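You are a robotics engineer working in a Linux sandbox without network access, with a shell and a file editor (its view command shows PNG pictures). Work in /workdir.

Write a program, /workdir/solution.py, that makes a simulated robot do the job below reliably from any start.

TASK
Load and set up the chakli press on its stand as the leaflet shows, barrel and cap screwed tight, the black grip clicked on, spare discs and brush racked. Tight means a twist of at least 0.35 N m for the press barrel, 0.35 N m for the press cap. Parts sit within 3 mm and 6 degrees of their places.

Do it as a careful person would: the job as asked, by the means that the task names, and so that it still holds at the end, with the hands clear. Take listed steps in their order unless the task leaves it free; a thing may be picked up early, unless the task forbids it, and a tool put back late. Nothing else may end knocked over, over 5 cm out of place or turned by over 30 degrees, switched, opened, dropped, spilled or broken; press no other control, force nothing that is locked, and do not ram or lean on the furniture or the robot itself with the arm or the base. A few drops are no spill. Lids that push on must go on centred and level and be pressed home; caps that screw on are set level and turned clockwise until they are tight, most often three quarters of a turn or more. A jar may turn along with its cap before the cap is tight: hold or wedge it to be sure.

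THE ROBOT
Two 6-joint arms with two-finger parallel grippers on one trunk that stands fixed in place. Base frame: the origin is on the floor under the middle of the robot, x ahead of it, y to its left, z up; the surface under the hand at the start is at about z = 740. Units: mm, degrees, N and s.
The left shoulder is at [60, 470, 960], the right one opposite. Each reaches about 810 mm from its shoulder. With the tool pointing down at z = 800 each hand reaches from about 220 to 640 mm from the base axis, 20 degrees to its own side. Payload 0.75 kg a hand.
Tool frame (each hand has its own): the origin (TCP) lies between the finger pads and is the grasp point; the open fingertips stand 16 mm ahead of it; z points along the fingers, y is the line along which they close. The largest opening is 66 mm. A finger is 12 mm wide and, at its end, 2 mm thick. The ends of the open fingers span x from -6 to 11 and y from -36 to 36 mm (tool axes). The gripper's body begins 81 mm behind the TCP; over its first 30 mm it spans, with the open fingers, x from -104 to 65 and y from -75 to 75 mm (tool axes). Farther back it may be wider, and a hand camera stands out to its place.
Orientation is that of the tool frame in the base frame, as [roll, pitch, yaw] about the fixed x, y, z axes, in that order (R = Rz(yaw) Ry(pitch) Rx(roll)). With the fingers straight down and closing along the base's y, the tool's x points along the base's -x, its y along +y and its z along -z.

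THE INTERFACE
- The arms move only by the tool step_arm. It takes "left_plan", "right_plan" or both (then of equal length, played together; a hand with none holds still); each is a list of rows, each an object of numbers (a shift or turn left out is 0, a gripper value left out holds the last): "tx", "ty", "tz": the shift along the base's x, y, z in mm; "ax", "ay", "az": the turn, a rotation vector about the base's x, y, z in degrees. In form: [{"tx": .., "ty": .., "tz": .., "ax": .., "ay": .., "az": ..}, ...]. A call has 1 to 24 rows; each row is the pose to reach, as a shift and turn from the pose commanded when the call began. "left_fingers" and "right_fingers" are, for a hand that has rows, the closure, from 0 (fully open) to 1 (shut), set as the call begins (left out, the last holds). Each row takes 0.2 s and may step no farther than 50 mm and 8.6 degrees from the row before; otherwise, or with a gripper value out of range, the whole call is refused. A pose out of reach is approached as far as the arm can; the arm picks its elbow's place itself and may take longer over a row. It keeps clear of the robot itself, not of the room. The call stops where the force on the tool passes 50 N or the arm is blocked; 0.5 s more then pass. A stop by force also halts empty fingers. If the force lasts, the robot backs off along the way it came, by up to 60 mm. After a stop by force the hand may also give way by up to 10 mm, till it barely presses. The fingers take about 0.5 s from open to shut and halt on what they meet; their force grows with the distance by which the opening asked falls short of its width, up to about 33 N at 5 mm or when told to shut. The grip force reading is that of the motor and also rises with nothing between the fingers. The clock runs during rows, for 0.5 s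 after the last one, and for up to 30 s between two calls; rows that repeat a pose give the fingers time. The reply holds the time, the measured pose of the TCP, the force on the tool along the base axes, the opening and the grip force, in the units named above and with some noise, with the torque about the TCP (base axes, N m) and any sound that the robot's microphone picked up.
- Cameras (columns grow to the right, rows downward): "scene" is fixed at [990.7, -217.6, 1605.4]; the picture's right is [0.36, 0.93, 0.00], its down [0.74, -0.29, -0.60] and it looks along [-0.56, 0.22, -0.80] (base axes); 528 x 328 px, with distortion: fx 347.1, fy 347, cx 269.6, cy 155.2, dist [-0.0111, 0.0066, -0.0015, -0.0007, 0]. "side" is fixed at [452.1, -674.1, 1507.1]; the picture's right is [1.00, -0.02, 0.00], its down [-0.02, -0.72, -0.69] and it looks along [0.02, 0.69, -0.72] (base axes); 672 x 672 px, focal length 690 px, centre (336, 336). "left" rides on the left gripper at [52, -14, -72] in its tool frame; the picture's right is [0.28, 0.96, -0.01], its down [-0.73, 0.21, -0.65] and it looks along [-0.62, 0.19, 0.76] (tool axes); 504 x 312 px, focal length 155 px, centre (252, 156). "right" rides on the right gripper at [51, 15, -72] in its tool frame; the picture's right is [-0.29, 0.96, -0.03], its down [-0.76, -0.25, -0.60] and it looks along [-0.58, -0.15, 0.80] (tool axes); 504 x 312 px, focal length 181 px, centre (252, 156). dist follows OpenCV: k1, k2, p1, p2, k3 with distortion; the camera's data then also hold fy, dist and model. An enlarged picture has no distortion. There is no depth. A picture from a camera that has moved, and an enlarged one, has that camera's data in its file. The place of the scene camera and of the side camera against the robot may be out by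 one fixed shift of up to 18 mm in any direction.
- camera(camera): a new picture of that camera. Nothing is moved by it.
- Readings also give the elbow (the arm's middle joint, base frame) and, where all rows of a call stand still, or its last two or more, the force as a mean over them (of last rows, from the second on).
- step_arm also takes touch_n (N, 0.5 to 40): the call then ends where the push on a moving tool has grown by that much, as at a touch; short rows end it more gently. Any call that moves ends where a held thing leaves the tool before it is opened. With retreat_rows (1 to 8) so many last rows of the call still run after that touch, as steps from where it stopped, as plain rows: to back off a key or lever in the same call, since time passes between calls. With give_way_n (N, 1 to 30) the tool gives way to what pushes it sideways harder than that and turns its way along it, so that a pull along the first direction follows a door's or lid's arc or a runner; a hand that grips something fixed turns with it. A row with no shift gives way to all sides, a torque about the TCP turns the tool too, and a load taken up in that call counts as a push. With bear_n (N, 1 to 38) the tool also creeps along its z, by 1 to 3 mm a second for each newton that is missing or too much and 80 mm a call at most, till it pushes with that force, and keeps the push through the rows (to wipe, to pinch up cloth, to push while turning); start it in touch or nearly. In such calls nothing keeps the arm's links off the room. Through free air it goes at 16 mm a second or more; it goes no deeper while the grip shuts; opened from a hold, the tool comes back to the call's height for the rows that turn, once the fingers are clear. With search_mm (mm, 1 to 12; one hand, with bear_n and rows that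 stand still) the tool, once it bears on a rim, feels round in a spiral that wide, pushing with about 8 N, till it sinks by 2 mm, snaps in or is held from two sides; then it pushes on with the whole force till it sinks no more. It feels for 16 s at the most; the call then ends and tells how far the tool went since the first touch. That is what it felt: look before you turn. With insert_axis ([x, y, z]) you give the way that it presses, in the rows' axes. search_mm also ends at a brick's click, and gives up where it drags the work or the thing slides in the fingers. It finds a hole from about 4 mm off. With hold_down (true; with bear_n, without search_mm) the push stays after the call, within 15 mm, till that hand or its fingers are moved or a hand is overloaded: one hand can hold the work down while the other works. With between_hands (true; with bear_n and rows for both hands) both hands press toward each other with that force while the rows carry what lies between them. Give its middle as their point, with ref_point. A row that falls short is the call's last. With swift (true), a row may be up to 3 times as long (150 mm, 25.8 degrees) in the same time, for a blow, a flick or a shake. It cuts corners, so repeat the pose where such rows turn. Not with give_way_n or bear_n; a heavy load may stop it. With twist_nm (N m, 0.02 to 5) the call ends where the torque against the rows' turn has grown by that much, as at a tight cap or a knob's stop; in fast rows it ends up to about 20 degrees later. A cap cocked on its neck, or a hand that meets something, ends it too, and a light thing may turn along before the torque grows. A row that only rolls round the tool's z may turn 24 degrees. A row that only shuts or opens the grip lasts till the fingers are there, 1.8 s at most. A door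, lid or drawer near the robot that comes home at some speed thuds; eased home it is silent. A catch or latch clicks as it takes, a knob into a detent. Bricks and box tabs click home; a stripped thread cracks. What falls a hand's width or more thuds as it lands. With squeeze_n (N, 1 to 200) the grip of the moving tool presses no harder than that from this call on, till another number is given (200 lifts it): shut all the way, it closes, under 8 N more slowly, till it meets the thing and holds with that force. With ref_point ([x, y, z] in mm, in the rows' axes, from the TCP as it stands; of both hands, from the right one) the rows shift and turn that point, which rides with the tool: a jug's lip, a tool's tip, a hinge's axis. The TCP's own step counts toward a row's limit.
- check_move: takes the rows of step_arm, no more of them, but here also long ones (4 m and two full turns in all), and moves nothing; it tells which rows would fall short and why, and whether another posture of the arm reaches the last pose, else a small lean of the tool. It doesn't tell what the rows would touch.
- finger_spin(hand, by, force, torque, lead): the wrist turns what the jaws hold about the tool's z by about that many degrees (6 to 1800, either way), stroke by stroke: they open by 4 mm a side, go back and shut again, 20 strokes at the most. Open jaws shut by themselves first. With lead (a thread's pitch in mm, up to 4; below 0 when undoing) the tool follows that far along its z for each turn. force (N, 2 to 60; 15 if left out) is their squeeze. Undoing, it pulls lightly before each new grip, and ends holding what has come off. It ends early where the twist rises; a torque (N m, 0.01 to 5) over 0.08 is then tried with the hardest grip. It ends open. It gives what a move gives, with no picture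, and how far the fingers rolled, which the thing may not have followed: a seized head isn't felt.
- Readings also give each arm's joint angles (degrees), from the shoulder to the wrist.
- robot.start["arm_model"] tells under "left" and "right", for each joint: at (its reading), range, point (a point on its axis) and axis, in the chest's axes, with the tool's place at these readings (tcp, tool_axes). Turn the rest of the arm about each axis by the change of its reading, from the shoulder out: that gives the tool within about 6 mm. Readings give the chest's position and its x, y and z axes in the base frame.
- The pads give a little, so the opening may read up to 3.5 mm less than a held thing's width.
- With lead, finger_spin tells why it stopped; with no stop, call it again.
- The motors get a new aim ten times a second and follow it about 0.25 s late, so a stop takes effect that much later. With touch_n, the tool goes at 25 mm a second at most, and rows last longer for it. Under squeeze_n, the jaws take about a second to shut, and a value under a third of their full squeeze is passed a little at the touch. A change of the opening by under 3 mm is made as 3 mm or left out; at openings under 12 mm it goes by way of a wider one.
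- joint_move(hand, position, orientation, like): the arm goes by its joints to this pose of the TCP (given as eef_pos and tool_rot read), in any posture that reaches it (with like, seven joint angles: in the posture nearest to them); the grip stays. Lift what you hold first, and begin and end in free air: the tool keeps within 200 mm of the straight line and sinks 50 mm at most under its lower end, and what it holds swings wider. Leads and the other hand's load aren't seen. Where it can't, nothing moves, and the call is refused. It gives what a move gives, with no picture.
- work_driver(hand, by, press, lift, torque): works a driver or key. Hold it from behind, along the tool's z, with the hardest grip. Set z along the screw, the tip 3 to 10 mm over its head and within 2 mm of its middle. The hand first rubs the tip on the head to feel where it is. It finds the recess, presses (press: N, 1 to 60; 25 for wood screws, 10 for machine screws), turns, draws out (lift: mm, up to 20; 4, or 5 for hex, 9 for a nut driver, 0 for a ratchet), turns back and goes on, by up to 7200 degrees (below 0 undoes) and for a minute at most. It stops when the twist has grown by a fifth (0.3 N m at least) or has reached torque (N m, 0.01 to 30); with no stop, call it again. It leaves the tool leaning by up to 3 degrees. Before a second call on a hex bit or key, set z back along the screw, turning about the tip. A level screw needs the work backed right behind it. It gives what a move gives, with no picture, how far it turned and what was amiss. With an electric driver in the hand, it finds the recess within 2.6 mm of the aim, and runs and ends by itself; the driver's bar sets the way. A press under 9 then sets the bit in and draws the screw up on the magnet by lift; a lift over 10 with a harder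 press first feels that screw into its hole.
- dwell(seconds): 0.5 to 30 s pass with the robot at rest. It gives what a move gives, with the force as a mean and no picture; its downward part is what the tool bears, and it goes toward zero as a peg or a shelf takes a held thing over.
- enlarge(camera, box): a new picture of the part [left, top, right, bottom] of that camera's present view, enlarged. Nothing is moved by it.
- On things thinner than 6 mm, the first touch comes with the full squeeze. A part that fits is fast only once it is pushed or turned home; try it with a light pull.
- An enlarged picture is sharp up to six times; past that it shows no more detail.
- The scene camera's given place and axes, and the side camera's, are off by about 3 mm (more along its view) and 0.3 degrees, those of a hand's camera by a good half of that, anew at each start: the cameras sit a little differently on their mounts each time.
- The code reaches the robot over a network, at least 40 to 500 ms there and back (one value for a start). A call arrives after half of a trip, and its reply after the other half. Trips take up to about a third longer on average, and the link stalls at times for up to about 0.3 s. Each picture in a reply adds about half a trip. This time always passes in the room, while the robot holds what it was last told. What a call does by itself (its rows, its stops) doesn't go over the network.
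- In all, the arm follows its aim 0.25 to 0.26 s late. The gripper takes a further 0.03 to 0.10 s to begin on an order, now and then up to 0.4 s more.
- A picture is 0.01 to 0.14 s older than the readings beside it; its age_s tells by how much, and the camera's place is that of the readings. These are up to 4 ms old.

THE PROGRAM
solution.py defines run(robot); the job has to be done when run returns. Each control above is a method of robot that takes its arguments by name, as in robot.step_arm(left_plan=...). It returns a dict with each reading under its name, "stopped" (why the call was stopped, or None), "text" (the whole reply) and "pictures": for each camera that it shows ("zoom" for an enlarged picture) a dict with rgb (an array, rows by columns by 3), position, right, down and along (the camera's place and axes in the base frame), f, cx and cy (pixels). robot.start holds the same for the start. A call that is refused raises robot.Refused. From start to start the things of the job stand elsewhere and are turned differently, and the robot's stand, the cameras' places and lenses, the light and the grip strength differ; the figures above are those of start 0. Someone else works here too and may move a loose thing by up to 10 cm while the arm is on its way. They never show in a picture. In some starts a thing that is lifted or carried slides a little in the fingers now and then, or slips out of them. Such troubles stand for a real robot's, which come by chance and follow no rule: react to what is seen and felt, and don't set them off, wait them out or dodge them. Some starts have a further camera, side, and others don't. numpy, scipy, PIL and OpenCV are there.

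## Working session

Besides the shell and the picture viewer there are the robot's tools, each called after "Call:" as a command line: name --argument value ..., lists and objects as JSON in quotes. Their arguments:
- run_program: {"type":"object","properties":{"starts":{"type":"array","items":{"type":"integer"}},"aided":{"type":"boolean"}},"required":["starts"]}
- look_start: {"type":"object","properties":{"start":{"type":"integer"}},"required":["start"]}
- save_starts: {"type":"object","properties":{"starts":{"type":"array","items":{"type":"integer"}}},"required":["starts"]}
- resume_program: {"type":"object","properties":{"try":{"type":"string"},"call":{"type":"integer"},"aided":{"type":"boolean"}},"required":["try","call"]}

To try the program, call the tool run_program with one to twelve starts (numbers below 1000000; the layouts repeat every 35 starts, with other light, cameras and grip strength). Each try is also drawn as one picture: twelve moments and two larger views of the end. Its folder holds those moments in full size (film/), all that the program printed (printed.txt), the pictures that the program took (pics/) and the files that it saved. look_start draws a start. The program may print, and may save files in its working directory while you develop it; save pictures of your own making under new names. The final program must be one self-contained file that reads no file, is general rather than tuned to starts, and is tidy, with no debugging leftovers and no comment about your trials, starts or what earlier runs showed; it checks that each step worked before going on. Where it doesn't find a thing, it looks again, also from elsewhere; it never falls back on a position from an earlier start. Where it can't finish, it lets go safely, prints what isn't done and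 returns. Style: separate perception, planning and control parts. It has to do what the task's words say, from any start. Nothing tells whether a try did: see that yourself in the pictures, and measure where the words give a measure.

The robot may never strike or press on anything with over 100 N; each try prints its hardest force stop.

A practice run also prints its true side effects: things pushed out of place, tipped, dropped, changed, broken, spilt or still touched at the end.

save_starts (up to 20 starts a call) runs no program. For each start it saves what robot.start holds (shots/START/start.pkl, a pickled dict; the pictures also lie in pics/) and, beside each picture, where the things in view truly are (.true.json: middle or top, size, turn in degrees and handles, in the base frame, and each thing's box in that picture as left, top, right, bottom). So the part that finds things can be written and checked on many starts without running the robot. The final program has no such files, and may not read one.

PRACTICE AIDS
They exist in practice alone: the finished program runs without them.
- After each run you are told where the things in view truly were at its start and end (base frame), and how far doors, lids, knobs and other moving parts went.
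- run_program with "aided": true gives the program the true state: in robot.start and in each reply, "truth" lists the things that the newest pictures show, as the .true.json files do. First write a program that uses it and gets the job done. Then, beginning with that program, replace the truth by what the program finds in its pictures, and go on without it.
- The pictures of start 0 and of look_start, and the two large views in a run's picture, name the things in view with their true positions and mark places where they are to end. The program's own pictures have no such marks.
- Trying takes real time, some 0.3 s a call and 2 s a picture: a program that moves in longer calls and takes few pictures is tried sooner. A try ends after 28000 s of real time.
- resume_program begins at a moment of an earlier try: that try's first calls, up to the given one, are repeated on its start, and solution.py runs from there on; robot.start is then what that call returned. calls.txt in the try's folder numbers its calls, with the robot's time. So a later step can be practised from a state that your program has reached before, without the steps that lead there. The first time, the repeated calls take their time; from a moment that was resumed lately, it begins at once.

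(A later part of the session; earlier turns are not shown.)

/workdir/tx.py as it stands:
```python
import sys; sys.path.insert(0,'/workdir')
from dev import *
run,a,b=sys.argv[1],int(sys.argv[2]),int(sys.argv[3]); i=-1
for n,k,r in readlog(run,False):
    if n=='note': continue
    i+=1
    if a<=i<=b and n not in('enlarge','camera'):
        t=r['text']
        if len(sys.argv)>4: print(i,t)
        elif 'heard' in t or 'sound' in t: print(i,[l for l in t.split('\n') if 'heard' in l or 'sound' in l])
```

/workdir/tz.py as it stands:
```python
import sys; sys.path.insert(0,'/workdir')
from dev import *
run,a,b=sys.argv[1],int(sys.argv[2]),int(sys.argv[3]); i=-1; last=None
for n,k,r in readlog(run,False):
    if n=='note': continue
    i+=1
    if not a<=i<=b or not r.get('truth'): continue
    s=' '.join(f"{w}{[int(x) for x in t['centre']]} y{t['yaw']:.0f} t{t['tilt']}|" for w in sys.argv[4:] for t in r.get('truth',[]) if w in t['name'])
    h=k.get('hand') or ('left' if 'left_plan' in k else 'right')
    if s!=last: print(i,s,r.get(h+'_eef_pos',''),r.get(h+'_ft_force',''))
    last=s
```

View /workdir/v/a.jpg

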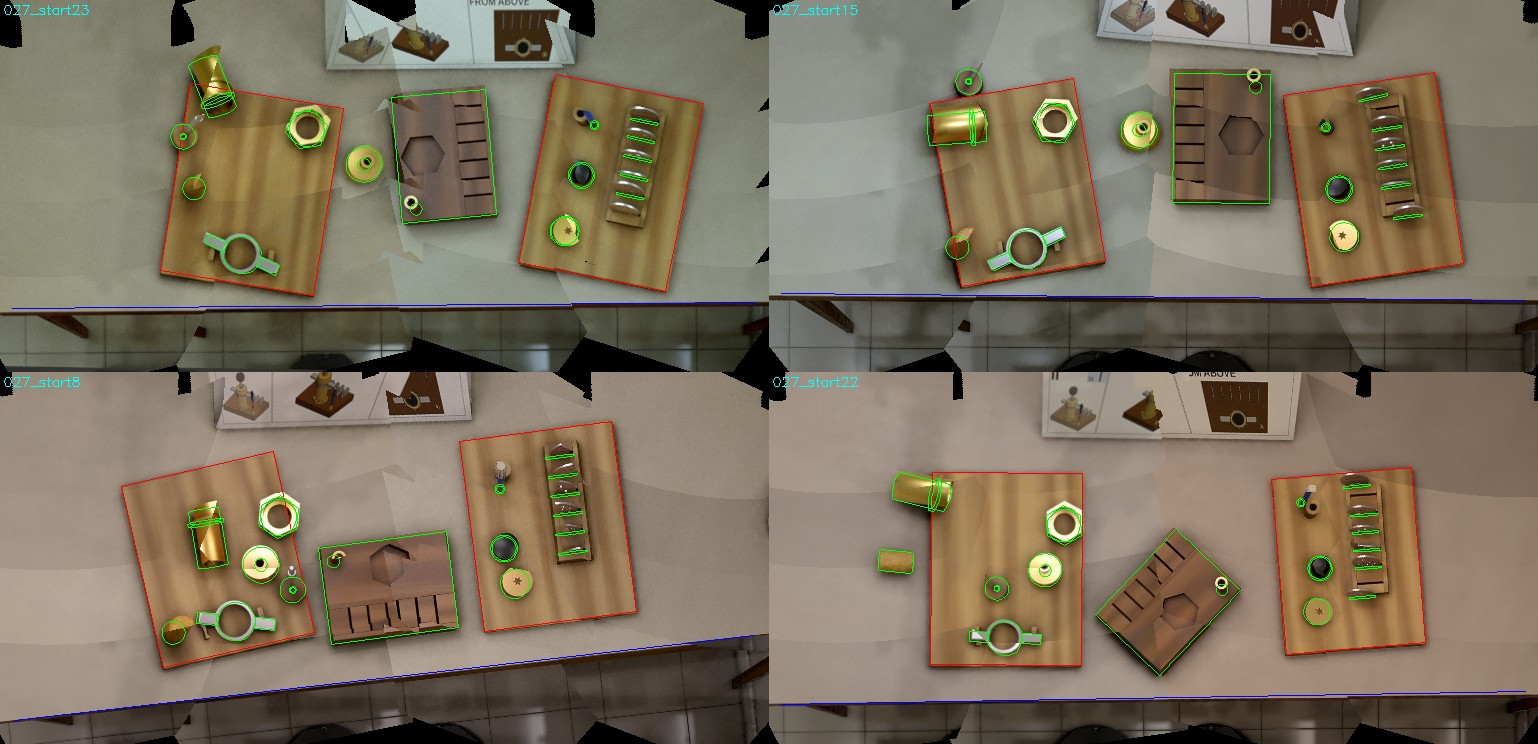

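```bash
cd /workdir && python tz.py 027_start23 182 190 stand "press cap"; python tx.py 027_start23 184 186 all | grep -E "right_(ft|joint|eef)|clock|short|stop|row" | cut -c1-200; ./lg 027_start8 117 210 | grep -E "dragged|now|closed"; for s in 2 9 15 25 13 17; do ./lg 027_start$s | grep -E "dragged|stand now" | cut -c1-60 | tr '\n' '|'; echo; done
```

```text
182 stand[525, -94, 769] y-174 t0| press cap[510, 37, 760] y94 t0| [520.6, -64.3, 781.8] [-1.3, -1.3, 2.8]
183 stand[523, -93, 769] y-174 t0| press cap[510, 37, 760] y94 t0| [520.9, -64.1, 782.4] [-1.9, -1.6, 7.7]
184 stand[488, -86, 769] y-169 t0| press cap[510, 37, 760] y94 t0| [430.8, -80.5, 797.1] [10.3, -1.1, 4.0]
186 stand[482, -81, 769] y-172 t0| press cap[510, 37, 760] y94 t0| [418.3, -79.0, 788.3] [5.3, 2.2, -2.5]
184 clock: 330.1
right_eef_pos: [430.8, -80.5, 797.1]
right_ft_force: [10.3, -1.1, 4.0]
right_ft_torque: [0.09, 0.2, 0.0]
right_joint angles: [45.0, 38.5, 0.0, 85.9, 5.8, 39.2, -19.5]
185 clock: 332.5
right_eef_pos: [429.4, -82.3, 795.6]
right_ft_force: [8.1, -9.1, 12.3]
right_ft_torque: [0.39, 0.08, 0.09]
right_joint angles: [45.3, 38.2, 0.0, 87.0, 4.8, 38.1, -17.0]
186 clock: 335.4
right_eef_pos: [418.3, -79.0, 788.3]
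right_ft_force: [5.3, 2.2, -2.5]
right_ft_torque: [0.02, 0.27, 0.02]
right_joint angles: [46.6, 38.6, 0.0, 87.7, 4.0, 37.9, -14.4]
stops so far: 1, the hardest at 50 N
stopped in row 12 (right hand): the force on the tool passed its limit at 50 N (the readings are from after the stop); the commanded pose is now the measured one
127 closed stand gap 57.4 of 58.11 [-1.3 0.2 -0.3 -0.1 -0.1 0.2]
128 dragged [4.81 0.7 5.6 0.4 -0.5 0.3] 61.2
134 stand now [45.91 15.5 -1.3 0. 0. -0.9]
141 closed stand gap 57.4 of 58.11 [-0.5 -0.1 -0.3 -0.0 -0.0 0.1]
142 dragged [4.54 2.9 7.1 0.8 -0.8 0.6] 61.0
143 dragged [0.59 0.3 6.8 0.6 -0.9 0.2] 61.0
149 stand now [35.28 26.9 1.1 0. 0. -0.6]
156 closed stand gap 57.1 of 58.11 [0.5 -0.3 0.7 0.0 0.3 0.2]
157 dragged [4.37 1.3 5.9 0.6 -0.7 0.4] 61.0
163 stand now [35.3 15.68 -0.0 0. 0. -1.0]
170 closed stand gap 57.4 of 58.11 [0.3 0.0 -0.1 -0.2 0.1 0.1]
171 dragged [3.85 1.6 6.2 0.5 -0.5 0.4] 61.0
177 stand now [26.71 16.4 -0.2 0. 0. -0.8]
184 closed stand gap 56.9 of 58.11 [0.3 0.5 0.5 0.0 0.2 0.1]
185 dragged [9.09 -2.3 6.1 0.6 -0.4 -0.8] 60.7
186 dragged [1.6 0.12 6.2 0.7 -0.5 -1.2] 60.7
192 stand now [24.26 -2.8 0.3 0. 0. -0.4]
200 closed stand gap 56.4 of 58.11 [-0.1 0.0 0.3 0.1 0.2 0.1]
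201 dragged [5.06 0.2 5.9 0.5 -0.6 0.1] 61.0
202 dragged [3.11 -0.5 6.0 0.6 -0.8 -0.4] 61.0
208 stand now [15.73 5.8 -0.2 0. 0. -0.8]
163 dragged [0.44 0.0 -0.6 0.0 0.1 -0.0] 57.9|169 stand now [129.21 31.0 -0.6 0. 0. -0.1]|177 dragged [8.09 3.4 2.5 0.0 -0.2 0.9] 57.8|178 dragged [7.77 3.6 2.5 -0.1 -0.3 1.0] 57.4|179 dragged [1.42 0.7 2.8 0.0 -0.3 1.7] 57.4|185 stand now [2.14 -0.6 -0.6 0. 0. -0.1]|
126 dragged [-0.17 -0.7 -0.6 -0.1 -0.0 -0.0] 59.8|132 stand now [116.49 41.0 0.2 0. 0. 0.2]|140 dragged [-1.39 -0.3 -0.3 -0.1 -0.0 -0.1] 59.8|146 stand now [94.24 40.5 -0.5 0. 0. 0.1]|155 dragged [15.69 7.8 4.5 -0.3 -0.7 1.6] 59.3|156 dragged [4.94 1.1 4.4 -0.3 -0.5 1.8] 59.2|157 dragged [4.68 1.2 4.3 -0.5 -0.7 2.4] 59.0|163 stand now [6.55 0.7 0.1 0. 0. -2.2]|
121 dragged [0.28 0.2 1.3 0.1 -0.4 0.0] 60.8|127 stand now [117.66 -36.5 -0.2 0. 0. -4.0]|135 dragged [10.83 -6.8 3.0 0.2 -0.7 -1.3] 59.2|136 dragged [2.59 -2.0 2.7 0.2 -0.5 -1.8] 59.2|142 stand now [4.72 -0.2 0.1 0. 0. -1.9]|
163 dragged [6.92 -4.5 1.6 -0.1 -0.1 -1.3] 57.8|164 dragged [0.63 -0.3 1.6 -0.1 -0.1 -1.0] 57.8|170 stand now [-0.21 -1. -0.3 0. 0. -0.7]|
145 dragged [6.44 -3.8 1.5 0.2 -0.4 -1.1] 54.2|146 dragged [6.14 -3.5 1.4 -0.0 -0.3 -1.1] 54.2|147 dragged [0.77 0.2 1.4 -0.0 -0.4 -1.4] 54.2|153 stand now [3.04 0.1 0.6 0. 0. -1.6]|
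132 dragged [7.64 -1.9 4.9 0.4 -0.8 -0.7] 58.6|133 dragged [7.6 -2.07 4.9 0.7 -1.1 -0.6] 58.6|134 dragged [7.17 -2.0 5. 0.8 -1.1 -1.1] 58.1|135 dragged [-9.13 1.0 4.8 0.4 -0.5 -0.2] 58.6|136 dragged [-8.79 1.5 4.6 -0.0 -0.0 -0.6] 58.9|142 stand now [88.15 -5.4 -0.3 0. 0. -0.9]|150 dragged [10. -2.56 5.9 0.5 -0.9 -0.2] 58.6|151 dragged [8.46 -2.7 5.5 0.6 -1.0 -0.8] 58.1|152 dragged [-1.21 -2.1 5.6 0.5 -0.7 -0.9] 58.9|158 stand now [81.69 -5.2 0.2 0. 0. -0.9]|166 dragged [9.9 -2.27 5.0 0.5 -0.6 -0.9] 58.3|167 dragged [-1.63 1.2 4.9 0.5 -0.5 -0.1] 58.6|173 stand now [73.11 -13. -0.0 0. 0. -0.6]|182 dragged [15.92 -9.3 2. -0.1 -0.7 -0.9] 55.9|183 dragged [0.12 0.6 2.1 0.0 -0.5 -0.4] 56.4|189 stand now [1.03 2.9 0.1 0. 0. -1.0]|197 dragged [3.45 0.7 1.9 0.5 -0.2 -0.8] 55.9|203 stand now [3.2 2.21 -0.2 0. 0. -0.9]|
```

```bash
cd /workdir && ./lg 027_start17 385 | grep -v -E "settle|resync" | cut -c1-110 | head -24; ./lg 027_start25 515 | grep -v -E "settle|resync" | cut -c1-110 | head -20; ls runs/027_start17/ov | tail -7 | tr '\n' ' '; ls runs/027_start25/ov | tail -7 | tr '\n' ' '
```

```text
392 see stand 0.83 [152] [-0.4 0.4 0.8 -0.2]
395 see star disc 0.89 330 [0.5 -0.2 0.3] [0.1 -0.0 0.0]
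395 SITS star disc [-0.74 -30.2 -1.0] [0.4 -0.5 -0.7] 0.11
395 STEP barrel 3.45 left [0. 0. 34.] [0.7 0. -0.6] False [26. 56. 61. -20. 93. -32.]
399 see barrel 0.77 752 [-2.9 -1.5 -0.1] [-2.3 -1.2 -0.8]
401 see barrel 0.73 552 [0.0 0.2 -0.1] [-1.9 -1.0 0.0]
401 see barrel 0.76 1305 [0.0 0.1 -0.0] [-2.3 -1.2 -0.]
404 closed barrel gap 46.2 of 47.05 [1.3 0.1 -0.5 0.2 -0.0 -0.0]
407 held barrel 0.76 520 46.2 [0.0 0.3 -0.0] [0.0 -1.8 -0.0]
408 see stand 0.73 [37] [0.2 -0.5 -0.5 -0.0]
410 see stand 0.46 [228] [-0.3 0.4 -0.2 0.0]
412 see stand 0.48 [224] [-0.0 -0.0 -0.9 0.0]
414 see stand 0.34 [173] [-0.6 -0.3 -0.0 0.1]
417 down [1.25 0.6 -0.0] [-0.0 0.1 -0.1]
423 END mem 204
518 see stand 0.8 [239] [0.46 0.1 0.1 -0.1]
521 see star disc 0.89 334 [-0.5 0.1 -1.9] [0.2 0.2 -0.0]
521 SITS star disc [1.16 -30.2 -0.7] [-0.5 -0.5 -0.1] 0.19
521 STEP barrel 3.67 left [0. 0. 34.] [-0.7 0. -0.6] False [28. 49. 77. -48. 42. 71.]
526 see barrel 0.71 637 [1.0 -3.2 1.0] [0.1 -0.4 0.5]
528 see barrel 0.74 607 [0.3 -0.2 0.2] [0.1 -0.6 -0.0]
528 see barrel 0.73 1247 [0.2 -0.1 0.1] [0.1 -0.6 -0.0]
531 closed barrel gap 48.0 of 48.35 [-0.4 -1.1 0.1 0.2 -0.1 0.]
534 held barrel 0.73 437 48.0 [0.3 -0.1 -0.2] [0.2 -1.5 0.3]
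535 see stand 0.8 [25] [-0.65 -2.5 1.3 -0.0]
537 see stand 0.07 [381] [-10.7 -27.2 -0.2 1.9]
539 see stand 0.08 [292] [0.5 -1.8 -0.0 1.8]
541 see stand 0.07 [177] [2.9 -1.9 0.7 0.0]
543 down [-1.93 -1.1 -0.6] [-0.1 0.0 -0.]
550 END mem 205
0399_barrel.jpg 0401_barrel.jpg 0407_held.jpg 0408_stand.jpg 0410_stand.jpg 0412_stand.jpg 0414_stand.jpg 0526_barrel.jpg 0528_barrel.jpg 0534_held.jpg 0535_stand.jpg 0537_stand.jpg 0539_stand.jpg 0541_stand.jpg 
```

```bash
cd /workdir && ./ovs 027_start17 408 410 027_start25 535; ./lg 027_start22 | grep -E "MISHAP|SITS|found|STEP|STOPP" | awk '$1>280' | cut -c1-130 | head -30
```

```text
303 SITS ring [0.5 -29.93 -5.8] [0.3 -0.3 1.1] 0.23
303 STEP star disc 0.88 right [0. 0. 1.2] [0. 0. -1.] False [-31. 29. 110. -0. 41. -63.]
327 SITS star disc [0.3 -29.98 -0.8] [0.2 0.1 -0.5] 0.13
327 STEP barrel 2.7 left [0. 0. 81.] [-0.41 0. -0.9] False [31. 59. 62. -51. 79. 135.]
418 SITS barrel [-0.45 -29.3 4.6] [-0.0 -0.1 2.3] 0.21
463 STOPPED step_arm stopped in row 20 (right hand): the torque grew by the amount asked; the commanded pose is now the measured o
503 SITS barrel [-0.46 -30.0 0.8] [-0.4 -0.5 -1.2] 0.24
503 STEP dough 4.87 left [0. 0. 48.] [-0.6 0. -0.7] False [-16. 47. 95. 50. 70. -142.]
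631 found dough [565.23 -345.3 766.1] [-0.0 1. -0.0] 0.4 1.36
```

View /workdir/v/a.jpg

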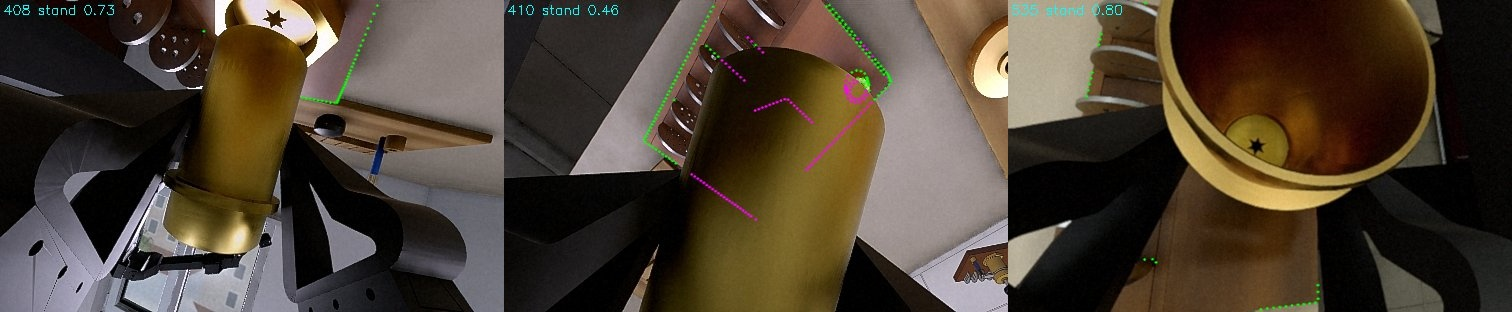

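```bash
cd /workdir && ./lg 027_start22 327 418 | grep -E "held|rim|see ring|closed|down" | cut -c1-90 | awk '/rim/{printf "%s%s %s %s ",$3,$4,$5,$6; next}{print}' | cut -c1-420; ./lg 027_start22 503 560 | grep -v -E "resync" | cut -c1-110 | head -34; python tz.py 027_start22 520 560 dough barrel ring | cut -c1-150 | tail -12
```

```text
337 closed barrel gap 44.8 of 44.93 [-0.0 -1.4 -0.9 0.3 0.0 -0.2]
340 held barrel 0.71 480 44.8 [0.6 0.1 0.3] [-0.0 1.5 -0.0]
342 see ring 0.52 147 [0.3 1.1 0.] [-0. 0. -0.]
0[-0.32 0.0 -0.8] 0[-0.11 -0.1 -0.9] 349 held barrel 0.73 490 44.8 [0.1 -0.0 0.5] [0.3 1. 0.1]
1[-0.81 0.0 -1.0] 1[0.42 -0.5 -1.7] 2[1.32 0.1 -2.1] 2[1.86 -0.7 -2.4] 358 held barrel 0.68 480 44.8 [-0.7 0.0 -0.1] [-0.0 -1.2 -0.0]
3[-0.52 0.2 -2.0] 3[0.24 -0.7 -2.6] 4[-1.26 0.8 -2.3] 4[0.34 0.3 -2.7] 367 held barrel 0.72 477 44.8 [-0.9 0.4 -0.3] [-0.7 -1.7 -0.3]
369 held barrel 0.63 477 44.8 [0.7 -0.0 0.2] [0.0 1.2 0.0]
371 see ring 0.3 90 [-0.47 0.1 0.] [-0. 0. -0.]
0[0.77 1.5 -1.1] 0[2.39 0.2 -1.6] 378 held barrel 0.61 480 44.8 [-0.3 0.2 -0.6] [-0.4 -1.3 -0.1]
1[0.92 -0.0 -1.4] 1[1.96 -0.5 -1.7] 2[1.64 1.2 -1.1] 2[3. 0.55 -1.1] 387 held barrel 0.64 475 44.8 [-0.0 -0.3 -0.3] [0.3 -0.6 0.1]
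3[-1.43 0.3 -1.4] 3[0.29 -0.5 -2.] 4[-1. 0.7 -1.18] 4[1.2 -0.85 -1.6] 396 held barrel 0.65 477 44.8 [-0.5 -0.5 -0.0] [0.8 -0.8 0.4]
5[1.1 -1.26 -1.6] 5[2.2 -1.76 -2.2] 400 held barrel 0.78 470 44.8 [-3.6 1.1 -1.7] [-1.6 -6.3 -0.9]
402 held barrel 0.72 472 44.8 [-0.1 0.2 -0.] [-0.3 -0.1 -0.2]
404 see ring 0.44 132 [-0.0 -0.1 0.] [-0. 0. -0.]
0[-0.75 0.4 -3.7] 407 down [-0.46 0.1 2.2] [-0.0 0.3 0.3]
503 see barrel 0.72 1335 [-0.3 0.4 -0.0] [0.1 0.2 -0.0]
503 SITS barrel [-0.46 -30.0 0.8] [-0.4 -0.5 -1.2] 0.24
503 STEP dough 4.87 left [0. 0. 48.] [-0.6 0. -0.7] False [-16. 47. 95. 50. 70. -142.]
508 see dough 0.79 397 [-0.4 -0.7 0.6] [-0.4 0.0 0.0]
510 see dough 0.8 390 [-0.03 0.0 -0.0] [-0.3 0.0 -0.2]
510 see dough 0.8 787 [-0.01 0.0 0.0] [-0.3 0.0 -0.1]
511 settle [0.48 -0.9 1.7 -0.2 -0.1 0.0]
514 closed dough gap 28.8 of 34.05 [-1.8 -1.4 1.8 -0.1 -0.3 0.]
517 held dough 0.75 202 29.2 [-0.8 0.1 -0.2] [-0.3 0.2 0.1]
518 see stand 0.77 [164] [0.5 -0.8 -0.3 -0.0]
519 see barrel 0.66 105 [-0.2 0.3 0.] [0. 0. -0.]
520 settle [-2.02 -1.6 -2.2 -0.1 0.2 0.2]
522 settle [-1.78 -0.5 -0.7 0.0 0.2 0.2]
523 rim 0 [0.23 -2.0 -3.6] [-0.1 0.1 0.1]
524 settle [-0.1 -4.36 6.4 -0.7 -0.3 -0.1]
526 settle [-0.37 -3.8 6.1 -0.9 -0.6 0.1]
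528 settle [-0.8 -2.43 3.6 -0.3 -0.3 0.1]
530 settle [-0.24 -2.4 2.9 -0.2 -0.1 0.1]
532 settle [-0.15 -2.1 3.0 -0.3 -0.1 -0.0]
534 settle [-0.57 -1.7 2.9 -0.5 -0.1 0.2]
536 settle [-0.85 0.1 2.1 0.4 0.0 0.2]
538 settle [-0.87 -0.6 2.1 -0.2 -0.3 0.1]
540 settle [0.89 -3.9 5.9 -0.9 -0.8 0.2]
542 settle [-1.21 -2.6 3.7 -0.4 -0.1 -0.0]
552 see stand 0.71 [158] [-0.6 0.2 0.2 0.0]
555 see dough 0.04 210 [2.3 0.8 0.8] [-0.3 0.6 -0.0]
540 dough[393, -51, 837] y121 t1| barrel[393, -48, 802] y140 t1| ring[393, -48, 761] y-164 t1| [383.2, -44.0, 852.9] [0.6, -4.2, 8.6]
541 dough[391, -49, 835] y120 t0| barrel[393, -48, 802] y140 t0| ring[393, -48, 761] y-164 t0| [380.8, -42.3, 851.9] [4.5, -10.6, -4.0]
542 dough[391, -50, 835] y120 t0| barrel[393, -48, 802] y140 t0| ring[393, -48, 761] y-164 t0| [381.0, -42.9, 850.7] [-5.3, 10.6, 6.7]
543 dough[394, -51, 788] y117 t1| barrel[393, -48, 802] y140 t1| ring[393, -48, 761] y-164 t1| [382.6, -43.2, 851.0] [-0.8, 0.3, 6.2]
546 dough[390, -52, 804] y117 t1| barrel[389, -49, 818] y140 t1| ring[389, -49, 777] y-163 t1| [378.9, -43.0, 868.0] [1.2, -1.6, -8.1]
547 dough[351, -52, 855] y117 t1| barrel[351, -49, 870] y140 t1| ring[350, -49, 829] y-163 t1| [340.4, -43.9, 919.0] [-1.4, 3.4, -2.3]
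548 dough[507, 347, 915] y-137 t31| barrel[504, 350, 929] y-114 t31| ring[519, 335, 894] y-56 t31| [481.7, 361.7, 976.2] [8.9, -3.3, -5.4]
549 dough[363, 573, 930] y-45 t25| barrel[360, 573, 944] y-19 t25| ring[376, 579, 907] y42 t25| [345.1, 564.4, 997.4] [7.3, 2.6, -4.0]
550 dough[364, 575, 932] y-45 t25| barrel[361, 574, 946] y-19 t25| ring[376, 581, 908] y42 t25| [346.4, 565.8, 998.6] [-5.6, -1.8, -6.3]
551 dough[364, 575, 932] y-45 t24| barrel[360, 575, 946] y-19 t24| ring[376, 581, 908] y42 t24| [407.6, -59.4, 889.0] [-5.4, -6.7, 1.3]
554 dough[364, 575, 931] y-44 t24| barrel[360, 574, 945] y-19 t24| ring[376, 581, 908] y42 t24| [375.5, -60.9, 890.8] [4.9, 6.9, -2.6]
556 dough[363, 575, 931] y-44 t24| barrel[360, 574, 945] y-19 t24| ring[375, 581, 908] y42 t24| [322.2, -75.2, 1004.2] [-1.2, -0.7, -4.0]
```

```bash
cd /workdir && python tx.py 027_start22 543 547 all | grep -E "left_(finger|grasp)" | tr '\n' ' '; echo; cat > rs <<'E'
#!/bin/bash
# rs RUNPREFIX : pecks per step, mishaps
for d in /workdir/runs/$1*; do r=$(basename $d); echo -n "${r#*start}: "; /workdir/lg $r | awk '$2=="STEP"{if(n!="")printf "%s%d%s ",n,c,m; n=($3=="spare")?"d":substr($3,1,3); c=0; m=""; l=-9} $2=="rim"{if($1!=l+1)c++; l=$1} $2=="MISHAP"{m=m"!"} END{printf "%s%d%s\n",n,c,m}'; done
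E
chmod +x rs; ./rs 027
```

```text
left_finger_gap: 30.4 left_grasp_force: 0.1 left_finger_gap: 34.0 left_grasp_force: 0.2 left_finger_gap: 34.4 left_grasp_force: 0.1 left_finger_gap: 34.8 left_grasp_force: 0.0 left_finger_gap: 35.2 left_grasp_force: 0.1 
1: d1 d1 d1 d5! d4! d4! d0 d1 d1 d1 rin1 sta0 bar1! dou2 plu1 win4 cap2 bla1 bru1
10: d0 d1 d1 d1 d1 d1 d1 rin2 sta0 bar1 dou1 plu1 win1 cap2 bla1 bru1
13: d0 d0! d0! d0! d0! d0! d0 d0!
15: d1 d1 d1 d1 d1 d1 rin0
17: d1 d1 d1 d1 d1 d1 rin1 sta0 bar0
2: d1 d1 d1 d4! d1 d1 d1 rin1 sta0 bar1 dou1 plu1 win1 cap2 bla1 bru1
22: d1 d1 d1 d1 d1 d1 rin2 sta0 bar12 dou1
23: d0
25: d1 d4! d1 d1 d1 d1 d4! d4! d1 rin0! rin2 sta0 bar0
32: d0! d0 d0
8: d1 d2 d1 d1 d1 d19 rin3 sta0 bar1 dou0! dou1 plu0! plu7
9: d1 d1 d1 d1 d1 d1 rin1 sta0 bar1 dou1 plu1 win5! win4! win2 cap2 bla1 bru1
```

```bash
cd /workdir && ./lg 027_start2 250 325 | grep -E "STEP|held|rim|down|MISHAP|SITS|closed" | cut -c1-120; python tz.py 027_start2 266 270 disc | awk -F'|' '{print substr($1,1,4), $3}'; ./lg 027_start8 | grep -E "STEP|held|rim|down|MISHAP" | awk '$1>315 && $1<375' | cut -c1-120; for s in 10 9 15; do ./lg 027_start$s | grep -E "down|SITS" | head -12 | awk '/down/{printf "%s ",$5} /SITS/{printf "(%s %s %s) ",$8,$9,$10} END{print ""}'; done
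```

```text
251 rim 0 [0.42 -1.1 -3.0] [-0.0 0.0 -0.0]
252 down [-0.17 -0.5 0.5] [0.1 -0.1 0.1]
261 SITS spare disc [-13.91 46.3 8.2] [0.0 1.1 -0.7] 0.39
261 STEP spare disc 1.67 right [13. 0. 1.2] [-1. 0. 0.] False [-21. 41. 79. -0. 61. 76.]
268 closed spare disc gap 1.3 of 2.36 [-0.3 0.4 -0.3 -0.1 -0.0 0.1]
270 held spare disc 0.83 96 1.3 [0.3 0.2 0.3] [-0.0 -0. 0.1]
273 rim 0 [0.26 -0.8 -4.5] [-0.0 0.0 -0.0]
274 down [-0.07 0.1 2.9] [0.1 -0.3 0.0]
276 held spare disc 0.83 96 1.3 [0.0 0.0 -0.1] [-0.0 -0. -0.0]
279 rim 0 [-0.28 0.4 -2.5] [0.0 -0.1 -0.0]
280 rim 0 [0.04 -0.0 -5.0] [0.0 -0.1 -0.0]
281 down [-0.23 0.4 3.8] [0.2 -0.3 -0.3]
283 held spare disc 0.81 96 1.3 [0.0 0.0 -0.0] [-0.0 -0. -0.0]
286 rim 0 [0.3 -0.63 -3.0] [0.0 0.2 0.0]
287 down [0.19 -0.0 3.7] [0.2 -0.1 0.1]
289 held spare disc 0.81 96 1.3 [0.0 0.0 -0.1] [0.0 0. 0.0]
292 rim 0 [0.27 -0.5 -3.6] [-0.1 0.1 0.0]
293 down [-0.38 0.7 3.7] [0.1 -0.3 -0.3]
293 MISHAP the spare disc did not go in
295 down [-0.09 -0.4 2.3] [0.3 -0.0 0.2]
299 STEP spare disc 1.39 right [13. 0. 1.2] [-1. 0. 0.] False [-37. 53. 60. -19. 57. 62.]
307 closed spare disc gap 1.3 of 2.36 [0.0 1.4 0.8 -0.4 -0.0 -0.2]
309 held spare disc 0.84 92 1.3 [0.4 0.0 -0.1] [-0.2 -0. -0.4]
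312 rim 0 [-0.28 -2.0 -5.2] [-0.2 0.1 0.1]
313 down [-0.73 -1.2 0.1] [-0.0 -0.0 0.0]
322 SITS spare disc [12.99 47.6 8.4] [1.6 0.2 -0.5] 0.59
322 STEP spare disc 1.69 right [13. 0. 1.2] [-1. 0. 0.] False [-20. 44. 73. 1. 60. 75.]
266   disc[406, 7, 783] y-165 t90
268   disc[406, 7, 783] y-165 t90
269   disc[406, 7, 783] y-165 t90
316 held spare disc 0.85 92 1.2 [0.4 0.1 -0.4] [-0.2 -0. -0.]
321 rim 0 [-0.53 -0.1 -3.5] [-0.1 0.0 0.0]
322 down [-0.59 0.6 1.0] [-0.2 0.0 0.1]
331 STEP spare disc 6.02 right [13. 0. 1.2] [-1. 0. 0.0] False [-10. 62. 42. -21. 71. -88.]
342 held spare disc 0.59 90 1.2 [0.3 -0.4 -0.7] [-1.3 -1.4 2.3]
345 rim 0 [2.26 -1.5 1.0] [0.5 -0.2 0.0]
346 rim 0 [2.84 -2.1 0.9] [0.8 -0.5 0.1]
350 held spare disc 0.63 90 1.2 [0.0 -0.1 -0.2] [-0.2 -0.5 1.]
351 rim 1 [1.16 -0.3 0.8] [0.2 0.0 0.0]
352 rim 1 [3.21 -1.5 0.8] [0.8 -0.3 0.1]
354 rim 2 [1.23 -1.7 1.2] [0.3 -0.1 0.1]
355 rim 2 [2.56 -2.8 1.1] [0.8 -0.4 -0.1]
359 held spare disc 0.65 86 1.2 [-0.5 -0.3 -0.7] [0.6 -0.0 0.6]
360 rim 3 [1.53 -0.2 1.0] [0.4 -0.2 0.1]
361 rim 3 [2.43 -1.1 1.2] [0.7 -0.5 0.2]
363 rim 4 [0.44 -0.5 1.7] [0.2 -0.0 -0.0]
364 rim 4 [3.26 -2.5 1.7] [0.9 -0.5 -0.0]
366 held spare disc 0.63 84 1.2 [0.0 -0.0 0.0] [-0.1 -0.1 0.2]
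367 rim 5 [-0.21 -0.4 1.7] [0.1 -0.1 0.0]
368 rim 5 [1.36 -2.6 1.9] [0.8 -0.4 -0.1]
370 held spare disc 0.65 84 1.2 [-0.1 0. 0.2] [-0.0 0.0 -0.0]
373 rim 0 [0.65 -1.4 1.3] [0.3 -0.2 0.2]
374 rim 0 [2.25 -2.2 1.1] [0.9 -0.6 0.0]
-0.2] -1.1] ([1.3 -0.3 -0.9]) -0.2] ([-1.0 0.5 -0.7]) 0.2] ([0.9 -0.4 -0.6]) 0.6] ([-1.3 0.5 -0.4]) 0.7] ([1.1 -0.0 -0.6]) 0.5] 
1.6] ([-0.7 -0.1 -0.5]) 0.1] ([-1.2 0.2 0.0]) 0.8] ([0.8 0.4 0.1]) 1.2] ([-0.8 0.3 0.3]) 1.3] ([-1.0 1.1 0.9]) 1.8] ([-0.9 0.0 -0.0]) 
0.7] ([0.3 -1.2 -0.3]) 0.4] ([-0.3 -0.9 -0.3]) 0.7] ([0.4 0.3 -0.8]) 1.0] ([0.4 1.0 -0.0]) 0.9] ([-0.2 1.0 0.1]) 0.2] ([0.9 0.8 -0.5]) 
```

```bash
cd /workdir && ls && wc -l src/*.py
```

```text
build.py
dev.py
devhead.py
devtail.py
ed.py
exp
lg
lint.py
mont.py
mp.py
ovs
pics
rs
runs
shots
solution.py
src
start0
tr.py
tru.py
tw.py
tx.py
ty.py
tz.py
v
   247 src/a_head.py
   182 src/b_models.py
   268 src/c_edges.py
   101 src/d_kinematics.py
   118 src/e_calibration.py
   267 src/f_scene.py
   294 src/g_planning.py
   206 src/h_control.py
   184 src/i_looking.py
   292 src/j_skills.py
   217 src/z_job.py
  2376 total
```

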